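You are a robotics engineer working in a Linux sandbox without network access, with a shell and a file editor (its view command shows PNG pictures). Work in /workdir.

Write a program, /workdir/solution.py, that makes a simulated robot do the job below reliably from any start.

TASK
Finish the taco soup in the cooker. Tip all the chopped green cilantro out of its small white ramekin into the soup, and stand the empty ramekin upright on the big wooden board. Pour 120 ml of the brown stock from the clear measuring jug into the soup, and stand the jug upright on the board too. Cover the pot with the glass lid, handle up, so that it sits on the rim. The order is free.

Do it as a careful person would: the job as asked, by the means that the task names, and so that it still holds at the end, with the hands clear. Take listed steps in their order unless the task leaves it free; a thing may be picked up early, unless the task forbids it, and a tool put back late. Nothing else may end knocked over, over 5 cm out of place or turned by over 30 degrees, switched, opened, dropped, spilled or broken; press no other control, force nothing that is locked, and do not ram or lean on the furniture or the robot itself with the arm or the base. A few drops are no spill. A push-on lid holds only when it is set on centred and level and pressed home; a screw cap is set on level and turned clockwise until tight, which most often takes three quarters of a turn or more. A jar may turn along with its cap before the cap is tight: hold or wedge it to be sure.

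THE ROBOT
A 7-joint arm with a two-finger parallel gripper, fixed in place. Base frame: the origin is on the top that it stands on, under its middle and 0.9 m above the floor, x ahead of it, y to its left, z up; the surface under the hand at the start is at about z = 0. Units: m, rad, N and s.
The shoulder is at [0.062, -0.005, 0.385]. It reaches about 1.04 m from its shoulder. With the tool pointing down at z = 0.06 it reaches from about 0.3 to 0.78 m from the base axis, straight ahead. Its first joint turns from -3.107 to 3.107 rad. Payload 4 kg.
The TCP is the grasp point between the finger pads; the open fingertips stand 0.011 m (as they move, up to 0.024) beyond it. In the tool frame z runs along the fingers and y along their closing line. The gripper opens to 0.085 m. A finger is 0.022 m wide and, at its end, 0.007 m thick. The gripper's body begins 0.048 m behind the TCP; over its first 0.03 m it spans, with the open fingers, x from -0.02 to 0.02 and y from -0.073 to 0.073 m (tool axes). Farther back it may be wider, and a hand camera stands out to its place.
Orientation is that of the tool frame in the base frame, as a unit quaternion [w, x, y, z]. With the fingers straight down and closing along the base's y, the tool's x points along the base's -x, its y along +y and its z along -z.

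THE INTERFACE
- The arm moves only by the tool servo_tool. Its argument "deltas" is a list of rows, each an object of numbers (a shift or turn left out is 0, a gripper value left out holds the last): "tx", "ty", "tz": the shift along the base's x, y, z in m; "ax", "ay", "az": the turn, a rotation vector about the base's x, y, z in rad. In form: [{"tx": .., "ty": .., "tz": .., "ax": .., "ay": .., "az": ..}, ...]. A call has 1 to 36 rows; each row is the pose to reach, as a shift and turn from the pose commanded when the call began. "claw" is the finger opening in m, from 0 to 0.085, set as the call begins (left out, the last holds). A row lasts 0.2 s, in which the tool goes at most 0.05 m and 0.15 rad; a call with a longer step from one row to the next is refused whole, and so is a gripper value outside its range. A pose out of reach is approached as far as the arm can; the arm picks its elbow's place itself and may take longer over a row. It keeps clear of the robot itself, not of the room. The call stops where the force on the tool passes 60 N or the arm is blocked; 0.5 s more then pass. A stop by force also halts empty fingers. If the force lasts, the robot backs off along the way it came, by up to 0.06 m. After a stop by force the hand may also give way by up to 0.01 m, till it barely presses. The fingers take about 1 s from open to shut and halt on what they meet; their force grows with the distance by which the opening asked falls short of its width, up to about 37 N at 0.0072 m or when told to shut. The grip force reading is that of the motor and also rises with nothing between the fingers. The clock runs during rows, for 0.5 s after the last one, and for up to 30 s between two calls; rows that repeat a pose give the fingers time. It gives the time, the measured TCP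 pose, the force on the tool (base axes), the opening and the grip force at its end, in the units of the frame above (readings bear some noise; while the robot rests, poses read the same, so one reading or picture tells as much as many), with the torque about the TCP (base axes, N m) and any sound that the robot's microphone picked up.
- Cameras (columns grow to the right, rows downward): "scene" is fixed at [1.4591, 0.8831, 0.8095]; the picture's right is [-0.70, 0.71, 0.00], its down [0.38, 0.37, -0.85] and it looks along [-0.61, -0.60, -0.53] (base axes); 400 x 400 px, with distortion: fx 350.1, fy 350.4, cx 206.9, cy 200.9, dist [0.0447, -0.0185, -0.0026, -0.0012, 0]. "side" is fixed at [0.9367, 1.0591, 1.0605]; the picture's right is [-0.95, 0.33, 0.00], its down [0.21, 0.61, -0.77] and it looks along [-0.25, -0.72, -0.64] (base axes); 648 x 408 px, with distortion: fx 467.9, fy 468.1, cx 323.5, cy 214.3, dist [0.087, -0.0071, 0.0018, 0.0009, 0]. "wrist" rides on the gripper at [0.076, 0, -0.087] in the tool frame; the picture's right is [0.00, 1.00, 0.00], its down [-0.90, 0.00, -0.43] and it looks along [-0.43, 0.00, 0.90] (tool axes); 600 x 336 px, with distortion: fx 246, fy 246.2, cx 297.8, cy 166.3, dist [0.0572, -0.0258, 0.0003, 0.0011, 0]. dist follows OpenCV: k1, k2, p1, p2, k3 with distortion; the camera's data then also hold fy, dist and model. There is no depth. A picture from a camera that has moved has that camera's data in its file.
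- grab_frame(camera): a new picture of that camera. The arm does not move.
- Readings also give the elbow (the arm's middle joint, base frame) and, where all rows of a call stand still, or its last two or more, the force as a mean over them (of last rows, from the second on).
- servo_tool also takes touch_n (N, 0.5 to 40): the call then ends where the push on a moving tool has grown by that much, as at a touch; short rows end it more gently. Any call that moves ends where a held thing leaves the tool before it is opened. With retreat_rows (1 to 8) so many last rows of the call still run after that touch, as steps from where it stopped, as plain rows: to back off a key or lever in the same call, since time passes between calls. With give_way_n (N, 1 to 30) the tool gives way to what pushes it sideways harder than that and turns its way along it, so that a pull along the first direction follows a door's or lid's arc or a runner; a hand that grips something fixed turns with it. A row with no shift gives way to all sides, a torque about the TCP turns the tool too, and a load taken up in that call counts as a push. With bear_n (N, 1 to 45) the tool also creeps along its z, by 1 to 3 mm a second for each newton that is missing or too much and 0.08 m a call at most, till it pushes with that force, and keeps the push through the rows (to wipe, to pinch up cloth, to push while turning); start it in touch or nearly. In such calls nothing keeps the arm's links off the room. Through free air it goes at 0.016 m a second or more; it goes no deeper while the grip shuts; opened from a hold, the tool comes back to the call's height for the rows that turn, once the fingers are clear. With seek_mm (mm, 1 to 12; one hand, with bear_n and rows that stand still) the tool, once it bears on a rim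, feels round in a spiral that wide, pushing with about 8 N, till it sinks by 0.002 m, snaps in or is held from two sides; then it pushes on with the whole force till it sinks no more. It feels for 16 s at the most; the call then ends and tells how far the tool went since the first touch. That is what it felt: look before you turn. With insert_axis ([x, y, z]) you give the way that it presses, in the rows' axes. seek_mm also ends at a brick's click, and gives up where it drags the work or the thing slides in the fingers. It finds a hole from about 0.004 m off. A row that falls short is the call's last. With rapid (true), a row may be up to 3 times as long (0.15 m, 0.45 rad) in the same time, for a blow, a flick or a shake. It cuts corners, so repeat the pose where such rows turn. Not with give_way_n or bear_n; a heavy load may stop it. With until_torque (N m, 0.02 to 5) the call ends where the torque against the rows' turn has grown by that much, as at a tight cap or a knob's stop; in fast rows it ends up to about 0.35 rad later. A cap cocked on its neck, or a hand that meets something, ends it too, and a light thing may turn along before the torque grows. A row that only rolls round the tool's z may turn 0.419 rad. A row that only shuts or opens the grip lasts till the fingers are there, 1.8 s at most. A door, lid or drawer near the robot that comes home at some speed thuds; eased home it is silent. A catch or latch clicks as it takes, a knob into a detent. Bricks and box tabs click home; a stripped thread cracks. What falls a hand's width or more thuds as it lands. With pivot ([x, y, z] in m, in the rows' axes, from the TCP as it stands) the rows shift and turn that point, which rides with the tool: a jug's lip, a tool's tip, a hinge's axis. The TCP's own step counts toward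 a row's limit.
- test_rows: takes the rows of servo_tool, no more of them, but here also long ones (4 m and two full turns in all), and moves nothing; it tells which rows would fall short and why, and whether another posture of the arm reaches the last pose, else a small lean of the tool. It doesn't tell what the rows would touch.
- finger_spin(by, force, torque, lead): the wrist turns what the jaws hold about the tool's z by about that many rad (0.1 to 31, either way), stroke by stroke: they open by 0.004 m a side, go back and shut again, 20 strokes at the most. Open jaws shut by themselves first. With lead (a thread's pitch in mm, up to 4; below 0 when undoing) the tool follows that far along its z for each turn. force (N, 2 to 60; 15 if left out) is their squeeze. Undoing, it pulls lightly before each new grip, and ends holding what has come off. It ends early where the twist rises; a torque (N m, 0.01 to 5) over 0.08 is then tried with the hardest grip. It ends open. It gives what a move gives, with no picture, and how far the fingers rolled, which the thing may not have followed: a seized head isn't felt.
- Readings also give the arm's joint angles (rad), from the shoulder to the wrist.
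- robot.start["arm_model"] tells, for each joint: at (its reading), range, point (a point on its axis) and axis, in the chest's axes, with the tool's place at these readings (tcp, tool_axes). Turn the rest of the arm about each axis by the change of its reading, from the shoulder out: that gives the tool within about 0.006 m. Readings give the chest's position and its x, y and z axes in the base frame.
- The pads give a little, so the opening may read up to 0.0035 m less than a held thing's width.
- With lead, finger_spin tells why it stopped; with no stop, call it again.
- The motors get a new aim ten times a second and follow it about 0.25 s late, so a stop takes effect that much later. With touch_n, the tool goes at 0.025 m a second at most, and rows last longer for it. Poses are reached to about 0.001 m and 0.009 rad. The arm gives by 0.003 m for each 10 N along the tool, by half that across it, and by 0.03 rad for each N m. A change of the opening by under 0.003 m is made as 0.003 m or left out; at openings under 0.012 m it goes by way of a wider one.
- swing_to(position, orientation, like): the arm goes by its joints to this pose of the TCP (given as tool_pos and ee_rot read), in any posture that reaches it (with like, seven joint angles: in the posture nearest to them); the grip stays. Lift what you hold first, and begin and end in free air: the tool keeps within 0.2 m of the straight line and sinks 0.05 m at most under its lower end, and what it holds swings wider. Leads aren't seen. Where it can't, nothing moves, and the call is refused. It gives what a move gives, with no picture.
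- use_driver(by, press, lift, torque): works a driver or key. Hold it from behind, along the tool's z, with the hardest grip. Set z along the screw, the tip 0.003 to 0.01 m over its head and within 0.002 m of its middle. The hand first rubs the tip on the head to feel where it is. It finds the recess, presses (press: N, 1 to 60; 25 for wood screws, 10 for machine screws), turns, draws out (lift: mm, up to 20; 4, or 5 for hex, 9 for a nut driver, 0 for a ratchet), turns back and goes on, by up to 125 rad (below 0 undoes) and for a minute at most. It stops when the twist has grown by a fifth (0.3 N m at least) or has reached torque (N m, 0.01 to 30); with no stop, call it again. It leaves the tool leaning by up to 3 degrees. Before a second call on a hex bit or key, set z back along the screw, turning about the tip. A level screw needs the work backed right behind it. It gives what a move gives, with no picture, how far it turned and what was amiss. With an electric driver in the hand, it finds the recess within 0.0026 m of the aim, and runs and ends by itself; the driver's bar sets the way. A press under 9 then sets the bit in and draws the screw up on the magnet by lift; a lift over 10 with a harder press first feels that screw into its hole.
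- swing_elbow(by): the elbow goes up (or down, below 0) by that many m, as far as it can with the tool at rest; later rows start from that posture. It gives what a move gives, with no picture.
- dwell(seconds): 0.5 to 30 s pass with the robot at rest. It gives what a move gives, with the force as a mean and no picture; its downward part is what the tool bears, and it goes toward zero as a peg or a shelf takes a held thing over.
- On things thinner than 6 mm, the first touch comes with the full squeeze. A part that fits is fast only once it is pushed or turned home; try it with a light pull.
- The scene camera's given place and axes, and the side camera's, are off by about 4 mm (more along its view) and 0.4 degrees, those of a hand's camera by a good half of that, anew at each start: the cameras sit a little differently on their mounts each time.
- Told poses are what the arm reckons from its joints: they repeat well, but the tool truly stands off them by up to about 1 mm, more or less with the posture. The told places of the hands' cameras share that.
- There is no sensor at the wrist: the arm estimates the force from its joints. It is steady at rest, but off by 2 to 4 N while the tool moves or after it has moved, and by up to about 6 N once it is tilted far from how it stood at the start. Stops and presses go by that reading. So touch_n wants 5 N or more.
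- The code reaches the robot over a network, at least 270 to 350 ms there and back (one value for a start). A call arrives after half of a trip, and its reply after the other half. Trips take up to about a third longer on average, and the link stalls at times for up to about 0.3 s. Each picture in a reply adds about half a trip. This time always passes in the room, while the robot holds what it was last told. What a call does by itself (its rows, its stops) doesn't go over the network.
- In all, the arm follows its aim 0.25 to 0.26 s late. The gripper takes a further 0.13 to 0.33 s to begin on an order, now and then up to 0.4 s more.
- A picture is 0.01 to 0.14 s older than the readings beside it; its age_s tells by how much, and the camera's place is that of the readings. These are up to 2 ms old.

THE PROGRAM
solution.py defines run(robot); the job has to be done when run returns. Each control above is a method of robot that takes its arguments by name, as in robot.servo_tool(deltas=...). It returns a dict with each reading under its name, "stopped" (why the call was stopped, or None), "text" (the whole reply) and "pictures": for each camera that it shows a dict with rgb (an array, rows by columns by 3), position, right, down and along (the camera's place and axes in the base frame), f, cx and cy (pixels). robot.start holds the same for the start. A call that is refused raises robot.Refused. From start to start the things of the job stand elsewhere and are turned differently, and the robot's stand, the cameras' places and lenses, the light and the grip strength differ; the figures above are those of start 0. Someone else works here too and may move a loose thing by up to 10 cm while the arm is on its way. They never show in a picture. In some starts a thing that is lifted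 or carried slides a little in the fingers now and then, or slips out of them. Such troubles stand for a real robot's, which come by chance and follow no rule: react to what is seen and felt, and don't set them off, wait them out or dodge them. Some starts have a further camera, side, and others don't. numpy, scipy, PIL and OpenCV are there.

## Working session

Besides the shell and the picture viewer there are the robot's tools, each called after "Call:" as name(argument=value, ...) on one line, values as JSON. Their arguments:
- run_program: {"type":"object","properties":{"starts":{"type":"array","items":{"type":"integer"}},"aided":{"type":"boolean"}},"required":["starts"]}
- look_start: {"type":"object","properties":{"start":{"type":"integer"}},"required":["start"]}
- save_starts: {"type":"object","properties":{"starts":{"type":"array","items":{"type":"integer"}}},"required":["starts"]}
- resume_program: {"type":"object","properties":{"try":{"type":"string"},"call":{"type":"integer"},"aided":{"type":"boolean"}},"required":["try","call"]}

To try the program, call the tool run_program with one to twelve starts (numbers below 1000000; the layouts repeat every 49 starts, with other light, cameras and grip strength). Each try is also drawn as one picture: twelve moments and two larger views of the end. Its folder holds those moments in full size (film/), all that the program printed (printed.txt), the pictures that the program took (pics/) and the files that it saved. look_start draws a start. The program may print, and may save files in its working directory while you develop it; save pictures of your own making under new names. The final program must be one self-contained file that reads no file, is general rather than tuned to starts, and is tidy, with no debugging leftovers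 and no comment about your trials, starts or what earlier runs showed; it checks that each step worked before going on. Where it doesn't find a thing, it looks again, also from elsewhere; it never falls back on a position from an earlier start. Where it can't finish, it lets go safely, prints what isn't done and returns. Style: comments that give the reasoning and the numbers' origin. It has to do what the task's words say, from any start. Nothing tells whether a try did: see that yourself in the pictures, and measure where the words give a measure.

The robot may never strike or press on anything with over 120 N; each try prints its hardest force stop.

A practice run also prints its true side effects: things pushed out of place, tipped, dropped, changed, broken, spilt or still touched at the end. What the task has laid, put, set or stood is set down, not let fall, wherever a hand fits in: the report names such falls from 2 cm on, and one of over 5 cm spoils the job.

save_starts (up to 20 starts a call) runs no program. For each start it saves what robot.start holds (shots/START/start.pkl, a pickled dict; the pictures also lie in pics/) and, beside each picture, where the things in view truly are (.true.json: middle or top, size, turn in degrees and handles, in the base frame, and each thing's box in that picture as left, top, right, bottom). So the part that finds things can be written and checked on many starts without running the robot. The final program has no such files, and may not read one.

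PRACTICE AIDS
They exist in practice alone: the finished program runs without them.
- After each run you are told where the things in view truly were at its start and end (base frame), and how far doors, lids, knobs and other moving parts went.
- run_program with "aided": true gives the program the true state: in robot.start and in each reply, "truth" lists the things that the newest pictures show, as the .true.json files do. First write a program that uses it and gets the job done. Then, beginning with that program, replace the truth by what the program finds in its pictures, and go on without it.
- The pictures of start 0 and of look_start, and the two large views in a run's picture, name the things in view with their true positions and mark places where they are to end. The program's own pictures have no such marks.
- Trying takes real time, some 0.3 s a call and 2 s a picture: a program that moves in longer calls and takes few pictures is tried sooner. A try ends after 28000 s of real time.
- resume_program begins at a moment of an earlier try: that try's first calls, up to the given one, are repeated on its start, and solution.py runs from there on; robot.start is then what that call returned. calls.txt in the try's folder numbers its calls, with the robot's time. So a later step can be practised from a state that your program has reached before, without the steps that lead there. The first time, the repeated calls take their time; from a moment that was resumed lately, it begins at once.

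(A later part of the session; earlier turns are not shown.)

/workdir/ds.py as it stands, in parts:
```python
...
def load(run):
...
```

```bash
cd /workdir; cat > mksetup.py <<'E'
import pickle,sys
S={1:(0,145,64),3:(35,145,62),5:(90,90,64),7:(0,145,68),10:(35,145,66),14:(90,90,68),17:(0,145,72),21:(35,145,70),25:(22,145,66),0:(35,145,68),2:(22,145,70),20:(35,145,73)}
print('SETUP=',{tuple(pickle.load(open(f'shots/{n}/start.pkl','rb'))['tool_pos']):v for n,v in S.items()})
E
python3 mksetup.py > src/setup1.py; cat src/{a_motion,b_see,c_job,d_cook,exp1,setup1,run1}.py > solution.py
cat > ff.sh <<'E'
#!/bin/bash
# ff.sh starts... : offline planner test on two cores
cd /workdir; a=(); b=(); i=0
for s in "$@"; do if (( i++ % 2 )); then b+=($s); else a+=($s); fi; done
OMP_NUM_THREADS=1 python3 fake.py ${a[@]} > /tmp/f1.txt 2>&1 & OMP_NUM_THREADS=1 python3 fake.py ${b[@]} > /tmp/f2.txt 2>&1; wait
cat /tmp/f1.txt /tmp/f2.txt | tr '\n' '|' | sed "s/|==/\n==/g; s/no clear way within the arm's reach/NOWAY/g; s/ramekin/ram/g; s/  */ /g" | sort -k2 -n
E
time ./ff.sh 1 3 0 25
```

```text
== 0|setup 35 145 68|draw NOWAY|dumped| cpu 4.0 robot 279 worst 0.47 calls 92 pics 24
== 1|setup 0 145 64|dumped| cpu 4.1 robot 229 worst 0.42 calls 73 pics 20
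== 3|setup 35 145 62|dumped| cpu 3.7 robot 229 worst 0.27 calls 72 pics 20
== 25|setup 22 145 66|dumped| cpu 4.3 robot 231 worst 0.34 calls 72 pics 20|
real	0m8.675s
user	0m16.156s
sys	0m0.672s
```

```bash
cd /workdir; time ./ff.sh 5 7 10 14 17 21 2 20
```

```text
== 2|setup 22 145 70|draw NOWAY|dumped| cpu 4.2 robot 280 worst 0.39 calls 92 pics 24
== 5|setup 90 90 64|dumped| cpu 3.4 robot 224 worst 0.20 calls 71 pics 20
== 7|setup 0 145 68|dumped| cpu 3.8 robot 222 worst 0.08 calls 71 pics 20
== 10|setup 35 145 66|dumped| cpu 3.6 robot 224 worst 0.35 calls 71 pics 20
== 14|setup 90 90 68|dumped| cpu 3.2 robot 224 worst 0.14 calls 72 pics 20
== 17|setup 0 145 72|dumped| cpu 4.0 robot 228 worst 0.37 calls 72 pics 20
== 20|setup 35 145 73|dumped| cpu 3.7 robot 224 worst 0.38 calls 71 pics 20|
== 21|setup 35 145 70|dumped| cpu 3.7 robot 230 worst 0.43 calls 72 pics 20
real	0m15.698s
user	0m29.483s
sys	0m0.742s
```

Call:
run_program(starts=[1,3,5,7,10,14,17,21,25,0,2,20], aided=true)

```text
start 1: the program ran to its end; ended at 240 s after 93 calls; force stops 0; side effects: jug tipped; spilled 240 ml or g; jug is still touched; something was spilt; picture: runs/014_start1/film.png
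truly, at the start (base frame, m): cilantro ramekin middle [0.769, 0.263, 0.023], turned 20.0 degrees; cooker pot middle [0.6, 0.5, 0.14], turned 0.0 degrees; wooden board middle [0.123, 0.393, 0.016], turned 3.0 degrees; measuring jug middle [0.533, -0.038, 0.073], turned -124.0 degrees; glass lid middle [0.9, 0.02, 0.04], turned 0.0 degrees; cooker pot rim top [0.6, 0.5, 0.193], turned 0.0 degrees; fluted teaspoon middle [0.339, 0.346, 0.038], turned 69.0 degrees; cilantro leaf middle [0.141, 0.349, 0.037], turned 7.0 degrees; cilantro leaf middle [0.166, 0.321, 0.034], turned -4.0 degrees; cilantro leaf middle [0.157, 0.282, 0.044], turned 38.0 degrees; cilantro leaf middle [0.201, 0.271, 0.039], turned 45.0 degrees; cilantro leaf middle [0.136, 0.347, 0.034], turned 56.0 degrees; cilantro leaf middle [0.128, 0.306, 0.04], turned 53.0 degrees; cilantro leaf middle [0.19, 0.277, 0.033], turned 50.0 degrees; cilantro leaf middle [0.155, 0.278, 0.04], turned -7.0 degrees; cilantro leaf middle [0.141, 0.301, 0.036], turned -64.0 degrees
truly, at the end (base frame, m): cilantro ramekin middle [0.769, 0.263, 0.023], turned 20.0 degrees; cooker pot middle [0.6, 0.5, 0.14], turned 0.0 degrees; wooden board middle [0.123, 0.393, 0.016], turned 3.0 degrees; measuring jug middle [0.052, 0.276, 0.415], turned -27.0 degrees; glass lid middle [0.9, 0.02, 0.04], turned 0.0 degrees; cooker pot rim top [0.6, 0.5, 0.193], turned 0.0 degrees; cilantro leaf middle [0.157, 0.282, 0.043], turned 33.0 degrees; cilantro leaf middle [0.183, 0.283, 0.044], turned 106.0 degrees; cilantro leaf middle [0.127, 0.306, 0.04], turned 54.0 degrees; cilantro leaf middle [0.147, 0.253, 0.041], turned -165.0 degrees; cilantro leaf middle [0.129, 0.257, 0.037], turned -71.0 degrees; cilantro leaf middle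 [0.141, 0.301, 0.035], turned -65.0 degrees; cilantro leaf middle [0.118, 0.323, 0.036], turned -59.0 degrees; cilantro leaf middle [0.086, 0.267, 0.037], turned -63.0 degrees; cilantro leaf middle [0.079, 0.324, 0.037], turned -41.0 degrees; cilantro leaf middle [0.096, 0.304, 0.034], turned -59.0 degrees
truly, parts that move: cooker dial turns from 0 (shut) to 180 (open) degrees: 180 at the start, 180 to 180 on the way, 180 at the end; cilantro stem tip turns from -100 (shut) to 100 (open) degrees: -0.3 at the start, -0.3 to -0 on the way, -0.2 at the end; cilantro stem turns from -100 (shut) to 100 (open) degrees: -0.3 at the start, -1.5 to 0.7 on the way, 0.7 at the end; cilantro stem tip turns from -100 (shut) to 100 (open) degrees: -0.5 at the start, -0.5 to -0.5 on the way, -0.5 at the end; cilantro stem tip turns from -100 (shut) to 100 (open) degrees: -0 at the start, -0 to -0 on the way, -0 at the end; cilantro stem tip turns from -100 (shut) to 100 (open) degrees: -0.3 at the start, -0.3 to -0.3 on the way, -0.3 at the end; cilantro stem tip turns from -100 (shut) to 100 (open) degrees: 0.3 at the start, 0.3 to 0.4 on the way, 0.4 at the end

start 3: the program ran to its end; ended at 258 s after 93 calls; force stops 0; side effects: jug tipped; spilled 226 ml or g; jug is still touched; something was spilt; picture: runs/014_start3/film.png
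truly, at the start (base frame, m): cilantro ramekin middle [0.539, 0.241, 0.023], turned -32.0 degrees; cooker pot middle [0.6, 0.5, 0.14], turned 0.0 degrees; wooden board middle [0.123, 0.393, 0.016], turned 3.0 degrees; measuring jug middle [0.329, -0.064, 0.073], turned 86.0 degrees; glass lid middle [0.973, -0.038, 0.04], turned 4.0 degrees; cooker pot rim top [0.6, 0.5, 0.193], turned 0.0 degrees
truly, at the end (base frame, m): cilantro ramekin middle [0.539, 0.241, 0.023], turned -32.0 degrees; cooker pot middle [0.6, 0.5, 0.14], turned 0.0 degrees; wooden board middle [0.123, 0.393, 0.016], turned 3.0 degrees; measuring jug middle [0.053, 0.276, 0.415], turned -31.0 degrees; glass lid middle [0.973, -0.038, 0.04], turned 4.0 degrees; cooker pot rim top [0.6, 0.5, 0.193], turned 0.0 degrees; cilantro leaf middle [0.126, 0.256, 0.036], turned -77.0 degrees; cilantro leaf middle [0.169, 0.231, 0.04], turned -99.0 degrees; cilantro leaf middle [0.203, 0.273, 0.038], turned 40.0 degrees; cilantro leaf middle [0.217, 0.262, 0.038], turned 16.0 degrees; cilantro leaf middle [0.107, 0.37, 0.034], turned 65.0 degrees; cilantro leaf middle [0.213, 0.222, 0.037], turned 16.0 degrees; cilantro leaf middle [0.187, 0.194, 0.035], turned -46.0 degrees; fluted teaspoon middle [0.339, 0.346, 0.038], turned 69.0 degrees
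truly, parts that move: cilantro stem turns from -100 (shut) to 100 (open) degrees: -2 at the start, -2 to 0.1 on the way, 0.1 at the end; cilantro stem tip turns from -100 (shut) to 100 (open) degrees: -0.9 at the start, -0.9 to -0 on the way, -0.3 at the end; cooker dial turns from 0 (shut) to 180 (open) degrees: 180 at the start, 180 to 180 on the way, 180 at the end; cilantro stem tip turns from -100 (shut) to 100 (open) degrees: -0 at the start, -0 to -0 on the way, -0 at the end; cilantro stem tip turns from -100 (shut) to 100 (open) degrees: -0.5 at the start, -0.5 to -0.5 on the way, -0.5 at the end; cilantro stem turns from -100 (shut) to 100 (open) degrees: -0.6 at the start, -0.6 to -0.6 on the way, -0.6 at the end; cilantro stem turns from -100 (shut) to 100 (open) degrees: 0.2 at the start, 0.2 to 0.2 on the way, 0.2 at the end; cilantro stem tip turns from -100 (shut) to 100 (open) degrees: -0.2 at the start, -0.2 to -0.2 on the way, -0.2 at the end

start 5: the program ran to its end; ended at 238 s after 91 calls; force stops 0; side effects: jug tipped; spilled 279 ml or g; jug is still touched; something was spilt; picture: runs/014_start5/film.png
truly, at the start (base frame, m): cilantro ramekin middle [0.582, 0.189, 0.023], turned 80.0 degrees; cooker pot middle [0.55, 0.5, 0.14], turned 0.0 degrees; wooden board middle [0.073, 0.393, 0.016], turned 3.0 degrees; measuring jug middle [0.541, -0.054, 0.073], turned -12.0 degrees; glass lid middle [0.943, 0.002, 0.04], turned 24.0 degrees; cooker pot rim top [0.55, 0.5, 0.193], turned 0.0 degrees
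truly, at the end (base frame, m): cilantro ramekin middle [0.582, 0.189, 0.023], turned 80.0 degrees; cooker pot middle [0.55, 0.5, 0.14], turned 0.0 degrees; wooden board middle [0.073, 0.393, 0.016], turned 3.0 degrees; measuring jug middle [0.026, 0.28, 0.415], turned -40.0 degrees; glass lid middle [0.943, 0.002, 0.04], turned 24.0 degrees; cooker pot rim top [0.55, 0.5, 0.193], turned 0.0 degrees; cilantro leaf middle [0.106, 0.281, 0.043], turned 41.0 degrees; cilantro leaf middle [0.119, 0.265, 0.044], turned 141.0 degrees; cilantro leaf middle [0.106, 0.279, 0.04], turned -7.0 degrees; cilantro leaf middle [0.077, 0.307, 0.04], turned 55.0 degrees; cilantro leaf middle [0.091, 0.301, 0.036], turned -66.0 degrees; cilantro leaf middle [0.133, 0.227, 0.041], turned -69.0 degrees; cilantro leaf middle [0.078, 0.257, 0.037], turned -73.0 degrees; cilantro leaf middle [0.153, 0.267, 0.038], turned 40.0 degrees; cilantro leaf middle [0.096, 0.283, 0.033], turned 43.0 degrees; cilantro sprig middle [0.044, 0.276, 0.038], turned -17.0 degrees
truly, parts that move: cooker dial turns from 0 (shut) to 180 (open) degrees: 180 at the start, 180 to 180 on the way, 180 at the end; cilantro stem turns from -100 (shut) to 100 (open) degrees: -0.3 at the start, -0.3 to -0.3 on the way, -0.3 at the end; cilantro stem tip turns from -100 (shut) to 100 (open) degrees: -0.3 at the start, -0.5 to -0 on the way, -0.5 at the end

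start 7: the program ran to its end; ended at 300 s after 101 calls; force stops 0; side effects: jug tipped; spilled 188 ml or g; leaf was pushed out of place; leaf was pushed out of place; leaf was pushed out of place; jug is still touched; picture: runs/014_start7/film.png
truly, at the start (base frame, m): cilantro ramekin middle [0.477, 0.174, 0.023], turned -61.0 degrees; cooker pot middle [0.5, 0.5, 0.14], turned 0.0 degrees; wooden board middle [0.023, 0.393, 0.016], turned 3.0 degrees; measuring jug middle [0.335, -0.082, 0.073], turned -173.0 degrees; glass lid middle [0.983, -0.022, 0.04], turned 13.0 degrees; cooker pot rim top [0.5, 0.5, 0.193], turned 0.0 degrees; fluted teaspoon middle [0.239, 0.346, 0.038], turned 69.0 degrees
truly, at the end (base frame, m): cilantro ramekin middle [0.477, 0.174, 0.023], turned -61.0 degrees; cooker pot middle [0.5, 0.5, 0.14], turned 0.0 degrees; wooden board middle [0.023, 0.393, 0.016], turned 3.0 degrees; measuring jug middle [0.0, 0.291, 0.414], turned -44.0 degrees; glass lid middle [0.983, -0.022, 0.04], turned 13.0 degrees; cooker pot rim top [0.5, 0.5, 0.193], turned 0.0 degrees; fluted teaspoon middle [0.239, 0.346, 0.038], turned 69.0 degrees
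truly, parts that move: cooker dial turns from 0 (shut) to 180 (open) degrees: 180 at the start, 180 to 180 on the way, 180 at the end; cilantro stem tip turns from -100 (shut) to 100 (open) degrees: -0.3 at the start, -0.5 to -0.3 on the way, -0.5 at the end; cilantro stem turns from -100 (shut) to 100 (open) degrees: 0.2 at the start, 0.2 to 1.4 on the way, 1.4 at the end; cilantro stem tip turns from -100 (shut) to 100 (open) degrees: -0 at the start, -0 to -0 on the way, -0 at the end; cilantro stem tip turns from -100 (shut) to 100 (open) degrees: -0.5 at the start, -0.5 to -0.5 on the way, -0.5 at the end; cilantro stem tip turns from -100 (shut) to 100 (open) degrees: -0.1 at the start, -0.1 to -0.1 on the way, -0.1 at the end; cilantro stem tip turns from -100 (shut) to 100 (open) degrees: 1.3 at the start, 1.3 to 1.3 on the way, 1.3 at the end; cilantro stem tip turns from -100 (shut) to 100 (open) degrees: 1.3 at the start, 1.3 to 1.3 on the way, 1.3 at the end

start 10: the program ran to its end; ended at 242 s after 93 calls; force stops 0; side effects: jug tipped; spilled 231 ml or g; jug is still touched; something was spilt; picture: runs/014_start10/film.png
truly, at the start (base frame, m): cilantro ramekin middle [0.682, 0.238, 0.023], turned 172.0 degrees; cooker pot middle [0.6, 0.5, 0.14], turned 0.0 degrees; wooden board middle [0.123, 0.393, 0.016], turned 3.0 degrees; measuring jug middle [0.646, -0.03, 0.073], turned 78.0 degrees; glass lid middle [0.918, -0.01, 0.04], turned 6.0 degrees; cooker pot rim top [0.6, 0.5, 0.193], turned 0.0 degrees
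truly, at the end (base frame, m): cilantro ramekin middle [0.682, 0.238, 0.023], turned 172.0 degrees; cooker pot middle [0.6, 0.5, 0.14], turned 0.0 degrees; wooden board middle [0.123, 0.393, 0.016], turned 3.0 degrees; measuring jug middle [0.056, 0.282, 0.415], turned -36.0 degrees; glass lid middle [0.918, -0.01, 0.04], turned 6.0 degrees; cooker pot rim top [0.6, 0.5, 0.193], turned 0.0 degrees; cilantro leaf middle [0.157, 0.282, 0.044], turned 35.0 degrees; cilantro leaf middle [0.128, 0.306, 0.04], turned 54.0 degrees; cilantro leaf middle [0.128, 0.257, 0.037], turned -73.0 degrees; cilantro leaf middle [0.141, 0.301, 0.036], turned -65.0 degrees; cilantro leaf middle [0.147, 0.226, 0.039], turned 144.0 degrees; cilantro leaf middle [0.185, 0.233, 0.042], turned -64.0 degrees; cilantro leaf middle [0.118, 0.323, 0.036], turned -59.0 degrees; cilantro leaf middle [0.086, 0.267, 0.036], turned -63.0 degrees; cilantro leaf middle [0.096, 0.304, 0.034], turned -59.0 degrees; cilantro leaf middle [0.187, 0.237, 0.038], turned 72.0 degrees
truly, parts that move: cooker dial turns from 0 (shut) to 180 (open) degrees: 180 at the start, 180 to 180 on the way, 180 at the end; cilantro stem turns from -100 (shut) to 100 (open) degrees: -0.3 at the start, -0.3 to 0 on the way, 0 at the end; cilantro stem tip turns from -100 (shut) to 100 (open) degrees: -0.3 at the start, -0.5 to -0.3 on the way, -0.5 at the end; cilantro stem tip turns from -100 (shut) to 100 (open) degrees: -0.5 at the start, -0.5 to -0.5 on the way, -0.5 at the end; cilantro stem tip turns from -100 (shut) to 100 (open) degrees: -0 at the start, -0 to -0 on the way, -0 at the end; cilantro stem turns from -100 (shut) to 100 (open) degrees: 0.2 at the start, 0.2 to 0.2 on the way, 0.2 at the end; cilantro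 stem turns from -100 (shut) to 100 (open) degrees: -0.6 at the start, -0.6 to -0.6 on the way, -0.6 at the end; cilantro stem turns from -100 (shut) to 100 (open) degrees: -1.5 at the start, -1.5 to -1.5 on the way, -1.5 at the end

start 14: the program ran to its end; ended at 233 s after 93 calls; force stops 0; side effects: jug tipped; spilled 209 ml or g; leaf was pushed out of place; leaf was pushed out of place; leaf was pushed out of place; jug is still touched; picture: runs/014_start14/film.png
truly, at the start (base frame, m): cilantro ramekin middle [0.609, 0.195, 0.023], turned 48.0 degrees; cooker pot middle [0.55, 0.5, 0.14], turned 0.0 degrees; wooden board middle [0.073, 0.393, 0.016], turned 3.0 degrees; measuring jug middle [0.495, -0.024, 0.073], turned -15.0 degrees; glass lid middle [0.907, -0.009, 0.04], turned 99.0 degrees; cooker pot rim top [0.55, 0.5, 0.193], turned 0.0 degrees; cilantro leaf middle [0.091, 0.349, 0.037], turned 7.0 degrees; fluted teaspoon middle [0.289, 0.346, 0.038], turned 69.0 degrees; cilantro leaf middle [0.116, 0.321, 0.034], turned -4.0 degrees; cilantro leaf middle [0.086, 0.347, 0.034], turned 56.0 degrees; cilantro leaf middle [0.107, 0.282, 0.044], turned 38.0 degrees; cilantro leaf middle [0.057, 0.37, 0.034], turned 65.0 degrees; cilantro leaf middle [0.078, 0.306, 0.04], turned 53.0 degrees; cilantro leaf middle [0.151, 0.271, 0.039], turned 45.0 degrees; cilantro leaf middle [0.105, 0.278, 0.04], turned -7.0 degrees; cilantro leaf middle [0.068, 0.323, 0.036], turned -59.0 degrees
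truly, at the end (base frame, m): cilantro ramekin middle [0.609, 0.195, 0.023], turned 48.0 degrees; cooker pot middle [0.55, 0.5, 0.14], turned 0.0 degrees; wooden board middle [0.073, 0.393, 0.016], turned 3.0 degrees; measuring jug middle [0.011, 0.272, 0.416], turned -17.0 degrees; glass lid middle [0.907, -0.009, 0.04], turned 99.0 degrees; cooker pot rim top [0.55, 0.5, 0.193], turned 0.0 degrees; cilantro leaf middle [0.106, 0.284, 0.045], turned 129.0 degrees; cilantro leaf middle [0.105, 0.289, 0.043], turned 42.0 degrees; cilantro leaf middle [0.078, 0.306, 0.04], turned 55.0 degrees; cilantro leaf middle [0.14, 0.289, 0.039], turned 75.0 degrees; cilantro leaf middle [0.091, 0.35, 0.037], turned 6.0 degrees; cilantro leaf middle [0.116, 0.321, 0.034], turned -5.0 degrees; cilantro leaf middle [0.046, 0.304, 0.034], turned -60.0 degrees; cilantro leaf middle [0.029, 0.324, 0.037], turned -41.0 degrees; cilantro leaf middle [0.14, 0.234, 0.037], turned 115.0 degrees; cilantro leaf middle [0.168, 0.254, 0.036], turned -16.0 degrees
truly, parts that move: cooker dial turns from 0 (shut) to 180 (open) degrees: 180 at the start, 180 to 180 on the way, 180 at the end; cilantro stem turns from -100 (shut) to 100 (open) degrees: -0.3 at the start, -0.3 to -0.3 on the way, -0.3 at the end; cilantro stem tip turns from -100 (shut) to 100 (open) degrees: -0.5 at the start, -0.5 to -0.5 on the way, -0.5 at the end

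start 17: the program ran to its end; ended at 235 s after 93 calls; force stops 0; side effects: jug tipped; spilled 118 ml or g; jug is still touched; something was spilt; picture: runs/014_start17/film.png
truly, at the start (base frame, m): cilantro ramekin middle [0.601, 0.257, 0.023], turned 157.0 degrees; cooker pot middle [0.6, 0.5, 0.14], turned 0.0 degrees; wooden board middle [0.123, 0.393, 0.016], turned 3.0 degrees; measuring jug middle [0.547, 0.029, 0.073], turned -60.0 degrees; glass lid middle [0.988, 0.013, 0.04], turned 177.0 degrees; cooker pot rim top [0.6, 0.5, 0.193], turned 0.0 degrees
truly, at the end (base frame, m): cilantro ramekin middle [0.601, 0.257, 0.023], turned 157.0 degrees; cooker pot middle [0.6, 0.5, 0.14], turned 0.0 degrees; wooden board middle [0.123, 0.393, 0.016], turned 3.0 degrees; measuring jug middle [0.051, 0.273, 0.415], turned -29.0 degrees; glass lid middle [0.988, 0.013, 0.04], turned 177.0 degrees; cooker pot rim top [0.6, 0.5, 0.193], turned 0.0 degrees; cilantro leaf middle [0.157, 0.283, 0.043], turned 37.0 degrees; cilantro leaf middle [0.128, 0.306, 0.04], turned 54.0 degrees; cilantro leaf middle [0.118, 0.323, 0.036], turned -59.0 degrees; cilantro leaf middle [0.193, 0.277, 0.041], turned 44.0 degrees; cilantro leaf middle [0.128, 0.257, 0.037], turned -73.0 degrees; cilantro leaf middle [0.141, 0.301, 0.035], turned -65.0 degrees; cilantro leaf middle [0.079, 0.324, 0.037], turned -41.0 degrees; cilantro leaf middle [0.086, 0.266, 0.036], turned -65.0 degrees; cilantro leaf middle [0.192, 0.282, 0.04], turned 70.0 degrees; cilantro leaf middle [0.096, 0.304, 0.034], turned -60.0 degrees
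truly, parts that move: cooker dial turns from 0 (shut) to 180 (open) degrees: 180 at the start, 180 to 180 on the way, 180 at the end; thermometer needle turns from -115 (shut) to 115 (open) degrees: -0.3 at the start, -0.5 to -0.3 on the way, -0.5 at the end; cilantro stem tip turns from -100 (shut) to 100 (open) degrees: -0.3 at the start, -0.5 to -0 on the way, -0.5 at the end; cilantro stem turns from -100 (shut) to 100 (open) degrees: -0.3 at the start, -0.3 to 0.5 on the way, 0.5 at the end; cilantro stem tip turns from -100 (shut) to 100 (open) degrees: -0 at the start, -0 to -0 on the way, -0 at the end; cilantro stem tip turns from -100 (shut) to 100 (open) degrees: -0.5 at the start, -0.5 to -0.5 on the way, -0.5 at the end; cilantro stem turns from -100 (shut) to 100 (open) degrees: -0.6 at the start, -0.6 to -0.6 on the way, -0.6 at the end; cilantro stem turns from -100 (shut) to 100 (open) degrees: 0.2 at the start, 0.2 to 0.2 on the way, 0.2 at the end

start 21: the program ran to its end; ended at 255 s after 94 calls; force stops 0; side effects: jug tipped; spilled 208 ml or g; jug is still touched; something was spilt; picture: runs/014_start21/film.png
truly, at the start (base frame, m): cilantro ramekin middle [0.759, 0.243, 0.023], turned -93.0 degrees; cooker pot middle [0.6, 0.5, 0.14], turned 0.0 degrees; wooden board middle [0.123, 0.393, 0.016], turned 3.0 degrees; measuring jug middle [0.398, -0.03, 0.073], turned 43.0 degrees; glass lid middle [0.782, -0.041, 0.04], turned 176.0 degrees; cooker pot rim top [0.6, 0.5, 0.193], turned 0.0 degrees; cooker dial middle [0.567, 0.319, 0.082], turned to 180.0 degrees (shut 0.0, open 180.0)
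truly, at the end (base frame, m): cilantro ramekin middle [0.759, 0.243, 0.023], turned -93.0 degrees; cooker pot middle [0.6, 0.5, 0.14], turned 0.0 degrees; wooden board middle [0.123, 0.393, 0.016], turned 3.0 degrees; measuring jug middle [0.04, 0.267, 0.414], turned -27.0 degrees; glass lid middle [0.782, -0.041, 0.04], turned 176.0 degrees; cooker pot rim top [0.6, 0.5, 0.193], turned 0.0 degrees; cilantro leaf middle [0.157, 0.287, 0.045], turned 52.0 degrees; cilantro leaf middle [0.127, 0.305, 0.04], turned 55.0 degrees; cilantro leaf middle [0.17, 0.254, 0.042], turned -171.0 degrees; cilantro leaf middle [0.086, 0.265, 0.036], turned -64.0 degrees; cilantro leaf middle [0.141, 0.301, 0.036], turned -65.0 degrees; cilantro leaf middle [0.118, 0.323, 0.036], turned -59.0 degrees; cilantro leaf middle [0.079, 0.324, 0.037], turned -41.0 degrees; cilantro leaf middle [0.121, 0.254, 0.035], turned -88.0 degrees; cilantro leaf middle [0.096, 0.304, 0.034], turned -59.0 degrees; cilantro leaf middle [0.183, 0.234, 0.041], turned -84.0 degrees
truly, parts that move: cooker dial turns from 0 (shut) to 180 (open) degrees: 180 at the start, 180 to 180 on the way, 180 at the end; cilantro stem turns from -100 (shut) to 100 (open) degrees: -0.3 at the start, -2 to -0.3 on the way, -2 at the end; cilantro stem tip turns from -100 (shut) to 100 (open) degrees: -0.3 at the start, -0.9 to -0.3 on the way, -0.5 at the end; cilantro stem tip turns from -100 (shut) to 100 (open) degrees: -0.5 at the start, -0.5 to -0.5 on the way, -0.5 at the end; cilantro stem tip turns from -100 (shut) to 100 (open) degrees: -0 at the start, -0 to -0 on the way, -0 at the end; cilantro stem turns from -100 (shut) to 100 (open) degrees: -0.6 at the start, -0.6 to -0.6 on the way, -0.6 at the end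; cilantro stem turns from -100 (shut) to 100 (open) degrees: -1.5 at the start, -1.5 to -1.5 on the way, -1.5 at the end; cilantro stem turns from -100 (shut) to 100 (open) degrees: 0.2 at the start, 0.2 to 0.2 on the way, 0.2 at the end

start 25: the program ran to its end; ended at 250 s after 95 calls; force stops 0; side effects: jug tipped; spilled 262 ml or g; jug is still touched; something was spilt; picture: runs/014_start25/film.png
truly, at the start (base frame, m): cilantro ramekin middle [0.53, -0.22, 0.023], turned -131.0 degrees; cooker pot middle [0.707, 0.0, 0.14], turned -45.0 degrees; wooden board middle [0.294, 0.262, 0.016], turned -42.0 degrees; measuring jug middle [0.155, -0.261, 0.073], turned -42.0 degrees; glass lid middle [0.686, -0.662, 0.04], turned -53.0 degrees; cooker pot rim top [0.707, 0.0, 0.193], turned -45.0 degrees
truly, at the end (base frame, m): cilantro ramekin middle [0.53, -0.22, 0.023], turned -131.0 degrees; cooker pot middle [0.707, 0.0, 0.14], turned -45.0 degrees; wooden board middle [0.294, 0.262, 0.016], turned -42.0 degrees; measuring jug middle [0.144, 0.18, 0.415], turned -24.0 degrees; glass lid middle [0.686, -0.662, 0.04], turned -53.0 degrees; cooker pot rim top [0.707, 0.0, 0.193], turned -45.0 degrees; cilantro leaf middle [0.202, 0.14, 0.042], turned -162.0 degrees; cilantro leaf middle [0.209, 0.112, 0.04], turned 92.0 degrees; cilantro leaf middle [0.193, 0.133, 0.036], turned 20.0 degrees; cilantro leaf middle [0.233, 0.176, 0.042], turned -12.0 degrees; cilantro leaf middle [0.196, 0.166, 0.036], turned -134.0 degrees; cilantro leaf middle [0.193, 0.071, 0.034], turned -97.0 degrees; cilantro leaf middle [0.265, 0.139, 0.042], turned 12.0 degrees; cilantro leaf middle [0.228, 0.083, 0.035], turned -19.0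 degrees; cilantro leaf middle [0.179, 0.198, 0.036], turned -109.0 degrees; cilantro leaf middle [0.258, 0.131, 0.038], turned -21.0 degrees
truly, parts that move: cilantro stem tip turns from -100 (shut) to 100 (open) degrees: -0.9 at the start, -0.9 to -0.2 on the way, -0.2 at the end; cilantro stem turns from -100 (shut) to 100 (open) degrees: -2 at the start, -2 to -2 on the way, -2 at the end; cilantro stem turns from -100 (shut) to 100 (open) degrees: -0.6 at the start, -0.6 to -0.6 on the way, -0.6 at the end; cilantro stem turns from -100 (shut) to 100 (open) degrees: 0.2 at the start, 0.2 to 0.2 on the way, 0.2 at the end; cilantro stem tip turns from -100 (shut) to 100 (open) degrees: -0.5 at the start, -0.5 to -0.5 on the way, -0.5 at the end; cilantro stem tip turns from -100 (shut) to 100 (open) degrees: -0 at the start, -0 to -0 on the way, -0 at the end; cilantro stem turns from -100 (shut) to 100 (open) degrees: -2 at the start, -2 to -2 on the way, -2 at the end; cilantro stem turns from -100 (shut) to 100 (open) degrees: -0.3 at the start, -0.3 to -0.3 on the way, -0.3 at the end

start 0: the program ran to its end; ended at 294 s after 117 calls; force stops 0; side effects: jug tipped; spilled 79 ml or g; jug is still touched; something was spilt; picture: runs/014_start0/film.png
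truly, at the start (base frame, m): cilantro ramekin middle [0.588, 0.103, 0.023], turned 140.0 degrees; cooker pot middle [0.55, -0.15, 0.14], turned 180.0 degrees; wooden board middle [1.027, -0.044, 0.016], turned -177.0 degrees; measuring jug middle [0.902, 0.358, 0.073], turned 66.0 degrees; glass lid middle [0.051, 0.385, 0.04], turned 1.0 degrees; cooker pot rim top [0.55, -0.15, 0.193], turned 180.0 degrees
truly, at the end (base frame, m): cilantro ramekin middle [0.588, 0.103, 0.023], turned 140.0 degrees; cooker pot middle [0.55, -0.15, 0.14], turned 180.0 degrees; wooden board middle [1.027, -0.044, 0.016], turned -177.0 degrees; measuring jug middle [0.544, 0.292, 0.415], turned -65.0 degrees; glass lid middle [0.051, 0.385, 0.04], turned 1.0 degrees; cooker pot rim top [0.55, -0.15, 0.193], turned 180.0 degrees; cooker dial middle [0.583, 0.031, 0.082], turned to 180.0 degrees (shut 0.0, open 180.0)
truly, parts that move: cilantro stem tip turns from -100 (shut) to 100 (open) degrees: -0.9 at the start, -0.9 to -0.9 on the way, -0.9 at the end; cilantro stem turns from -100 (shut) to 100 (open) degrees: -2 at the start, -2 to -2 on the way, -2 at the end; cilantro stem tip turns from -100 (shut) to 100 (open) degrees: -0.3 at the start, -0.3 to -0.3 on the way, -0.3 at the end; cilantro stem tip turns from -100 (shut) to 100 (open) degrees: -0.9 at the start, -0.9 to -0.3 on the way, -0.3 at the end; cooker dial turns from 0 (shut) to 180 (open) degrees: 180 at the start, 180 to 180 on the way, 180 at the end

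start 2: the program ran to its end; ended at 292 s after 120 calls; force stops 0; side effects: jug tipped; spilled 191 ml or g; jug is still touched; something was spilt; picture: runs/014_start2/film.png
truly, at the start (base frame, m): cilantro ramekin middle [0.619, 0.123, 0.023], turned 95.0 degrees; cooker pot middle [0.55, -0.15, 0.14], turned 180.0 degrees; wooden board middle [1.027, -0.044, 0.016], turned -177.0 degrees; measuring jug middle [0.875, 0.362, 0.073], turned -49.0 degrees; glass lid middle [0.112, 0.347, 0.04], turned 166.0 degrees; cooker pot rim top [0.55, -0.15, 0.193], turned 180.0 degrees
truly, at the end (base frame, m): cilantro ramekin middle [0.619, 0.123, 0.023], turned 95.0 degrees; cooker pot middle [0.55, -0.15, 0.14], turned 180.0 degrees; wooden board middle [1.027, -0.044, 0.016], turned -177.0 degrees; measuring jug middle [0.567, 0.184, 0.413], turned 101.0 degrees; glass lid middle [0.112, 0.347, 0.04], turned 166.0 degrees; cooker pot rim top [0.55, -0.15, 0.193], turned 180.0 degrees; cooker dial middle [0.583, 0.031, 0.082], turned to 180.0 degrees (shut 0.0, open 180.0)
truly, parts that move: cilantro stem tip turns from -100 (shut) to 100 (open) degrees: -0.9 at the start, -0.9 to -0.9 on the way, -0.9 at the end; cilantro stem turns from -100 (shut) to 100 (open) degrees: -2 at the start, -2 to -2 on the way, -2 at the end; cilantro stem tip turns from -100 (shut) to 100 (open) degrees: -0.3 at the start, -0.3 to -0.3 on the way, -0.3 at the end; cilantro stem tip turns from -100 (shut) to 100 (open) degrees: -0.9 at the start, -0.9 to -0.3 on the way, -0.3 at the end; cooker dial turns from 0 (shut) to 180 (open) degrees: 180 at the start, 180 to 180 on the way, 180 at the end; dial turns from 0 (shut) to 355 (open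) degrees: 0 at the start, 0 to 0 on the way, 0 at the end

start 20: the program ran to its end; ended at 242 s after 95 calls; force stops 0; side effects: jug tipped; spilled 66 ml or g; jug is still touched; something was spilt; picture: runs/014_start20/film.png
truly, at the start (base frame, m): cilantro ramekin middle [0.638, 0.152, 0.023], turned -130.0 degrees; cooker pot middle [0.55, -0.15, 0.14], turned 180.0 degrees; wooden board middle [1.027, -0.044, 0.016], turned -177.0 degrees; measuring jug middle [0.778, 0.39, 0.073], turned -160.0 degrees; glass lid middle [0.193, 0.341, 0.04], turned -86.0 degrees; cooker pot rim top [0.55, -0.15, 0.193], turned 180.0 degrees
truly, at the end (base frame, m): cilantro ramekin middle [0.638, 0.152, 0.023], turned -130.0 degrees; cooker pot middle [0.55, -0.15, 0.14], turned 180.0 degrees; wooden board middle [1.027, -0.044, 0.016], turned -177.0 degrees; measuring jug middle [0.531, 0.291, 0.411], turned -80.0 degrees; glass lid middle [0.193, 0.341, 0.04], turned -86.0 degrees; cooker pot rim top [0.55, -0.15, 0.193], turned 180.0 degrees; cooker dial middle [0.583, 0.031, 0.082], turned to 180.0 degrees (shut 0.0, open 180.0)
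truly, parts that move: cooker dial turns from 0 (shut) to 180 (open) degrees: 180 at the start, 180 to 180 on the way, 180 at the end; cilantro stem tip turns from -100 (shut) to 100 (open) degrees: -0.9 at the start, -0.9 to -0.3 on the way, -0.3 at the end; cilantro stem turns from -100 (shut) to 100 (open) degrees: -2 at the start, -2 to -2 on the way, -2 at the end; cilantro stem tip turns from -100 (shut) to 100 (open) degrees: -0.9 at the start, -0.9 to -0.9 on the way, -0.9 at the end; cilantro stem tip turns from -100 (shut) to 100 (open) degrees: -0.3 at the start, -0.3 to -0.3 on the way, -0.3 at the end
```

```bash
cd /workdir
for s in 1 3 7 0; do echo == $s; cat runs/014_start$s/log.txt | cut -c1-150; done
```

```text
== 1
setup 0 145 64
 grip jug lean 22 [-104.   34.  -10.]
  t114.8 w0.0047 [0. 0. 0.] tilt 1 hand 0.1 z [0.01, 0.159] F [-0.4, -1.0, -4.9]
  t120.4 w0.0047 [-1.  0.  0.] tilt 1 hand 0.4 z [0.248, 0.397] F [-0.1, -0.1, -4.1]
  t124.3 w0.0047 [-1. -1. -1.] tilt 52 hand 53.0 z [0.247, 0.475] F [-0.8, 0.6, -3.0]
  t127.9 w0.0047 [-0. -0. -1.] tilt 63 hand 63.9 z [0.246, 0.47] F [-1.0, 1.0, -2.2]
  t130.2 w0.0047 [-0. -1. -0.] tilt 63 hand 64.1 z [0.246, 0.469] F [-1.6, 2.1, -2.5]
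  t134.2 w0.0047 [-0. -1. -1.] tilt 1 hand 0.2 z [0.249, 0.398] F [0.4, -0.3, -2.9]
  t138.8 w0.0047 [ 0. -1. -0.] tilt 1 hand 0.2 z [0.075, 0.224] F [-0.1, 0.4, -2.6]
   stop stopped in row 5: the force on the tool changed by as much as was asked; the commanded pose now lies on the row's line, as far along as the to
  t142.0 w0.0047 [-0. -0. -0.] tilt 1 hand 0.4 z [0.031, 0.179] F [-0.3, -1.0, -1.5]
 grip jug lean 16 [-81.  52. -12.]
  t217.7 w0.0053 [0. 0. 0.] tilt 1 hand 0.2 z [0.043, 0.191] F [0.1, -0.3, -5.6]
  t222.3 w0.0056 [0. 0. 0.] tilt 2 hand 0.2 z [0.248, 0.398] F [1.5, 0.0, -3.9]
  t227.0 w0.0056 [ 1. -0. -0.] tilt 1 hand 0.2 z [0.249, 0.398] F [1.1, -0.4, -2.4]
  t234.4 w0.0056 [ 1. -0.  1.] tilt 99 hand 100.1 z [0.317, 0.514] F [-1.7, 2.4, -0.5]
  t240.2 w0.0056 [ 1. -0.  1.] tilt 99 hand 100.1 z [0.317, 0.514] F [-1.7, 2.6, -0.4]
dumped
== 3
setup 35 145 62
 grip jug lean 22 [-115.    2.  -10.]
  t121.9 w0.0048 [0. 0. 0.] tilt 1 hand 0.1 z [0.011, 0.16] F [0.0, -0.3, -3.6]
  t128.2 w0.0048 [ 1. -0. -1.] tilt 1 hand 0.3 z [0.249, 0.398] F [0.5, -1.5, -2.1]
  t132.1 w0.0048 [ 0. -0. -1.] tilt 50 hand 51.2 z [0.232, 0.486] F [1.9, -0.9, -2.7]
  t135.8 w0.0048 [ 1. -0. -0.] tilt 60 hand 61.8 z [0.229, 0.483] F [1.8, -0.6, -3.6]
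  t138.1 w0.0048 [ 1. -0. -0.] tilt 60 hand 61.8 z [0.229, 0.483] F [1.7, -0.5, -3.6]
  t142.2 w0.0048 [-0. -0. -1.] tilt 1 hand 0.4 z [0.25, 0.399] F [1.7, -0.4, -1.9]
  t146.7 w0.0048 [ 0. -1. -1.] tilt 1 hand 0.0 z [0.075, 0.225] F [0.6, -1.4, -3.1]
   stop stopped in row 5: the force on the tool changed by as much as was asked; the commanded pose now lies on the row's line, as far along as the to
  t149.9 w0.0048 [ 0. -1. -1.] tilt 1 hand 0.0 z [0.03, 0.18] F [1.7, -0.5, -0.7]
refused it found no way there; nothing moved [ 0.93  0.26 -0.28  1.51  0.13  1.   -0.35] [ 1.46  0.16  0.13  1.65  0.18  0.89 -0.44]
 grip jug lean 16 [-81.  52. -12.]
  t235.2 w0.0056 [0. 0. 0.] tilt 1 hand 0.3 z [0.043, 0.191] F [1.5, -0.8, -5.0]
  t239.7 w0.0056 [-0. -1.  0.] tilt 2 hand 0.2 z [0.249, 0.399] F [0.2, -1.2, -2.8]
  t244.1 w0.0056 [-0. -0.  0.] tilt 1 hand 0.3 z [0.25, 0.398] F [0.2, 0.5, -3.1]
  t251.5 w0.0056 [ 0. -1.  1.] tilt 99 hand 99.9 z [0.317, 0.513] F [-0.1, 3.0, -3.0]
  t257.3 w0.0056 [-0. -1.  1.] tilt 99 hand 99.8 z [0.317, 0.513] F [-0.1, 3.0, -3.0]
dumped
== 7
refused it found no way there; nothing moved [-0.16 -0.23 -0.58  1.56 -0.28  1.17  0.27] [ 0.54 -0.23 -0.57  1.56 -0.29  1.18  0.28]
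setup 0 145 68
 grip jug lean 22 [-104.  -34.  -10.]
  t129.2 w0.0047 [0. 0. 0.] tilt 1 hand 0.2 z [0.01, 0.16] F [-3.1, -0.7, -3.2]
  t135.3 w0.0047 [ 1.  0. -0.] tilt 1 hand 0.2 z [0.248, 0.397] F [-1.3, 0.3, -3.2]
  t139.3 w0.0047 [1. 1. 1.] tilt 55 hand 56.6 z [0.246, 0.474] F [-2.1, -0.5, -4.5]
  t143.0 w0.0047 [1. 1. 0.] tilt 66 hand 67.8 z [0.245, 0.465] F [-2.0, -1.4, -4.4]
  t145.3 w0.0047 [1. 1. 0.] tilt 66 hand 67.8 z [0.245, 0.465] F [-2.1, -1.4, -4.1]
  t149.3 w0.0047 [0. 1. 0.] tilt 1 hand 0.3 z [0.248, 0.397] F [-3.3, 0.2, -3.3]
  t153.9 w0.0047 [1. 1. 0.] tilt 1 hand 0.2 z [0.076, 0.226] F [-2.1, 0.7, -4.0]
   stop stopped in row 5: the force on the tool changed by as much as was asked; the commanded pose now lies on the row's line, as far along as the to
  t157.1 w0.0047 [ 1.  1. -0.] tilt 1 hand 0.2 z [0.03, 0.18] F [-3.3, -0.6, -1.2]
refused it found no way there; nothing moved [ 0.98  0.28 -0.62  1.51  0.18  1.    0.18] [ 1.37  0.14 -0.01  1.68 -0.    0.85  0.01]
TROUBLE no clear way within the arm's reach joint angles: [1.175, 0.791, 0.021, 0.661, 2.655, -1.955, -1.265]
elbow: [0.18, 0.274, 0.6808]
chest position: [0.0002, -0.0002, 0.3848]
chest axes: [[1.0, 0.0, 0.0], [0.0, 1.0, 0.0], [0.0, 0.0, 1.0]]
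refused it found no way there; nothing moved [ 1.04  0.86 -0.6   0.46  3.07 -2.05 -1.51] [ 1.47  0.32 -0.28  1.46  0.56  1.21 -1.29]
refused it found no way there; nothing moved [ 1.04  0.86 -0.6   0.46  3.07 -2.05 -1.51] [ 1.28  0.24 -0.41  1.57  0.51  1.05 -1.  ]
 grip jug lean 30 [-80.  52.  -7.]
  t282.2 w0.0059 [0. 0. 0.] tilt 1 hand 0.0 z [0.043, 0.192] F [-1.2, -1.2, -3.0]
  t286.3 w0.0059 [-1. -1.  0.] tilt 1 hand 0.2 z [0.249, 0.398] F [-2.3, -0.5, -4.0]
  t293.9 w0.0059 [-1. -0. -2.] tilt 100 hand 100.2 z [0.316, 0.514] F [-1.3, 0.4, 0.0]
  t299.8 w0.0059 [ 0. -0. -2.] tilt 100 hand 100.2 z [0.316, 0.513] F [-1.4, 0.5, -0.1]
dumped
== 0
refused it found no way there; nothing moved [-0.15 -0.22 -0.57  1.56 -0.29  1.18  0.28] [ 0.54 -0.23 -0.57  1.56 -0.29  1.18  0.28]
setup 35 145 68
draw no clear way within the arm's reach
 grip jug lean 42 [-96. -42.  -3.]
  t116.2 w0.0059 [0. 0. 0.] tilt 2 hand 0.4 z [-0.001, 0.149] F [2.6, 0.3, 3.4]
  t117.3 w0.0059 [0. 0. 0.] tilt 2 hand 0.3 z [-0.001, 0.149] F [1.5, -0.3, 9.0]
 grip jug lean 30 [-115.   -2.   -7.]
  t165.8 w0.0059 [0. 0. 0.] tilt 1 hand 0.2 z [0.011, 0.16] F [1.4, 0.2, -5.0]
  t170.8 w0.0049 [ 0.  5. -4.] tilt 4 hand 0.2 z [0.242, 0.396] F [1.6, 0.5, -3.7]
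  t174.7 w0.0049 [ 1.  5. -3.] tilt 55 hand 56.6 z [0.227, 0.483] F [1.4, -1.3, -3.2]
  t178.3 w0.0049 [ 1.  5. -4.] tilt 66 hand 68.0 z [0.224, 0.476] F [0.8, -0.3, -2.8]
  t180.6 w0.0049 [ 0.  5. -4.] tilt 66 hand 67.9 z [0.224, 0.476] F [0.8, -0.1, -2.8]
  t184.5 w0.0049 [-0.  5. -4.] tilt 3 hand 0.7 z [0.241, 0.397] F [1.2, -0.4, -3.1]
  t188.8 w0.0049 [-0.  5. -4.] tilt 4 hand 0.1 z [0.069, 0.223] F [0.6, -0.5, -3.5]
   stop stopped in row 5: the force on the tool changed by as much as was asked; the commanded pose now lies on the row's line, as far along as the to
  t191.8 w0.0049 [ 0.  4. -3.] tilt 4 hand 0.6 z [0.033, 0.186] F [1.0, 0.2, -0.3]
 grip jug lean 30 [-97. -41.  -7.]
  t274.9 w0.0067 [0. 0. 0.] tilt 1 hand 0.5 z [0.044, 0.194] F [0.9, -0.4, -5.2]
  t280.3 w0.0059 [-4.  4. -1.] tilt 2 hand 0.3 z [0.251, 0.401] F [0.9, -0.6, -4.3]
  t287.7 w0.0059 [-4.  3. -1.] tilt 100 hand 100.0 z [0.315, 0.515] F [1.2, 0.9, -0.3]
  t293.5 w0.0059 [-4.  4. -0.] tilt 100 hand 99.9 z [0.315, 0.515] F [1.4, 1.1, -0.1]
dumped
```

```bash
cd /workdir; for s in 1 3 5 7 10 14 17 21 25 0 2 20; do echo "== $s $(grep setup runs/014_start$s/log.txt) refused $(grep -c refused runs/014_start$s/log.txt) trouble $(grep -c TROUBLE runs/014_start$s/log.txt)"; grep -E "hand (6|7)[0-9]\." runs/014_start$s/log.txt | tail -1 | cut -c1-90; grep -E "TROUBLE" runs/014_start$s/log.txt | cut -c1-80; done; grep -h refused runs/014_start*/log.txt | cut -c45-200
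```

```text
== 1 setup 0 145 64 refused 0 trouble 0
  t130.2 w0.0047 [-0. -1. -0.] tilt 63 hand 64.1 z [0.246, 0.469] F [-1.6, 2.1, -2.5]
== 3 setup 35 145 62 refused 1 trouble 0
  t138.1 w0.0048 [ 1. -0. -0.] tilt 60 hand 61.8 z [0.229, 0.483] F [1.7, -0.5, -3.6]
== 5 setup 90 90 64 refused 0 trouble 0
  t133.3 w0.0055 [ 0.  0. -1.] tilt 62 hand 63.9 z [0.257, 0.433] F [-0.6, -1.1, -3.0]
== 7 setup 0 145 68 refused 4 trouble 1
  t145.3 w0.0047 [1. 1. 0.] tilt 66 hand 67.8 z [0.245, 0.465] F [-2.1, -1.4, -4.1]
TROUBLE no clear way within the arm's reach joint angles: [1.175, 0.791, 0.021, 
== 10 setup 35 145 66 refused 2 trouble 0
  t124.7 w0.0053 [0. 1. 0.] tilt 64 hand 65.7 z [0.228, 0.481] F [-2.8, 0.4, -3.4]
== 14 setup 90 90 68 refused 1 trouble 0
  t129.5 w0.0048 [-1.  4. -3.] tilt 66 hand 68.0 z [0.246, 0.436] F [0.6, 2.8, -0.3]
== 17 setup 0 145 72 refused 1 trouble 0
  t125.8 w0.0053 [-0. -1. -1.] tilt 71 hand 71.9 z [0.246, 0.459] F [0.9, 0.5, -3.2]
== 21 setup 35 145 70 refused 2 trouble 0
  t129.9 w0.0044 [ 2. -4. -3.] tilt 68 hand 70.0 z [0.224, 0.473] F [0.3, -1.8, -4.2]
== 25 setup 22 145 66 refused 3 trouble 0
  t140.4 w0.0035 [  4.  11. -12.] tilt 62 hand 66.0 z [0.22, 0.471] F [0.6, -3.7, -2.7]
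== 0 setup 35 145 68 refused 1 trouble 0
  t180.6 w0.0049 [ 0.  5. -4.] tilt 66 hand 67.9 z [0.224, 0.476] F [0.8, -0.1, -2.8]
== 2 setup 22 145 70 refused 4 trouble 0
  t177.5 w0.0055 [0. 0. 0.] tilt 68 hand 69.9 z [0.231, 0.475] F [1.3, 0.8, -1.6]
== 20 setup 35 145 73 refused 4 trouble 0
  t125.8 w0.0056 [2. 0. 1.] tilt 71 hand 72.9 z [0.226, 0.472] F [2.7, 0.3, -3.2]
 [-0.15 -0.22 -0.57  1.56 -0.29  1.18  0.28] [ 0.54 -0.23 -0.57  1.56 -0.29  1.18  0.28]
 [-0.15 -0.22 -0.58  1.56 -0.28  1.17  0.27] [ 0.54 -0.23 -0.57  1.56 -0.29  1.18  0.28]
 [ 1.37  0.39 -0.14  1.31  0.35  1.18 -0.65] [ 1.46  0.16  0.13  1.66  0.18  0.89 -0.44]
 [ 1.42  0.56 -0.12  0.98  0.26  1.5  -0.73] [ 1.38  0.32 -0.28  1.45  0.56  1.21 -1.29]
 [-0.16 -0.22 -0.58  1.56 -0.29  1.18  0.28] [ 0.54 -0.23 -0.57  1.56 -0.29  1.18  0.28]
 [-0.6   0.24  0.22  1.22 -0.05  1.69 -2.34] [-0.58 -0.24  0.58  1.58  0.27  1.16 -0.24]
 [-0.6   0.24  0.22  1.22 -0.05  1.69 -2.34] [-1.41 -0.17 -0.01  1.56 -0.    1.13  0.  ]
 [-2.11 -0.19 -0.52  1.55 -0.21  1.15  0.19] [-1.54 -0.21 -0.6   1.55 -0.27  1.16  0.25]
 [-2.11 -0.19 -0.52  1.55 -0.21  1.15  0.19] [-0.72 -0.17 -0.    1.56 -0.01  1.13  0.02]
 [-0.6   0.03  0.12  1.43 -0.    1.67 -2.42] [-0.58 -0.24  0.58  1.58  0.27  1.16 -0.24]
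 [-0.6   0.03  0.12  1.43 -0.    1.67 -2.42] [-1.41 -0.17 -0.01  1.56 -0.    1.13  0.  ]
 [-2.12 -0.19 -0.53  1.55 -0.22  1.15  0.19] [-1.54 -0.21 -0.6   1.55 -0.27  1.16  0.25]
 [-2.12 -0.19 -0.53  1.55 -0.22  1.15  0.19] [-0.72 -0.17 -0.    1.56 -0.01  1.13  0.02]
 [-0.15 -0.23 -0.57  1.56 -0.29  1.17  0.28] [ 0.54 -0.23 -0.57  1.56 -0.29  1.18  0.28]
 [ 1.18  0.23 -0.14  1.53  0.24  1.04 -0.75] [ 1.52  0.16  0.13  1.65  0.18  0.89 -0.44]
 [-0.32  0.26 -0.9   1.31  0.21  1.66  2.6 ] [-1.41 -0.17 -0.01  1.56 -0.    1.13  0.  ]
 [-2.13 -0.2  -0.53  1.55 -0.22  1.15  0.21] [-1.54 -0.21 -0.6   1.55 -0.27  1.16  0.25]
 [-2.13 -0.2  -0.53  1.55 -0.22  1.15  0.21] [-0.72 -0.17 -0.    1.56 -0.01  1.13  0.02]
 [ 0.93  0.26 -0.28  1.51  0.13  1.   -0.35] [ 1.46  0.16  0.13  1.65  0.18  0.89 -0.44]
 [-0.16 -0.23 -0.58  1.56 -0.28  1.17  0.27] [ 0.54 -0.23 -0.57  1.56 -0.29  1.18  0.28]
 [ 0.98  0.28 -0.62  1.51  0.18  1.    0.18] [ 1.37  0.14 -0.01  1.68 -0.    0.85  0.01]
 [ 1.04  0.86 -0.6   0.46  3.07 -2.05 -1.51] [ 1.47  0.32 -0.28  1.46  0.56  1.21 -1.29]
 [ 1.04  0.86 -0.6   0.46  3.07 -2.05 -1.51] [ 1.28  0.24 -0.41  1.57  0.51  1.05 -1.  ]
```

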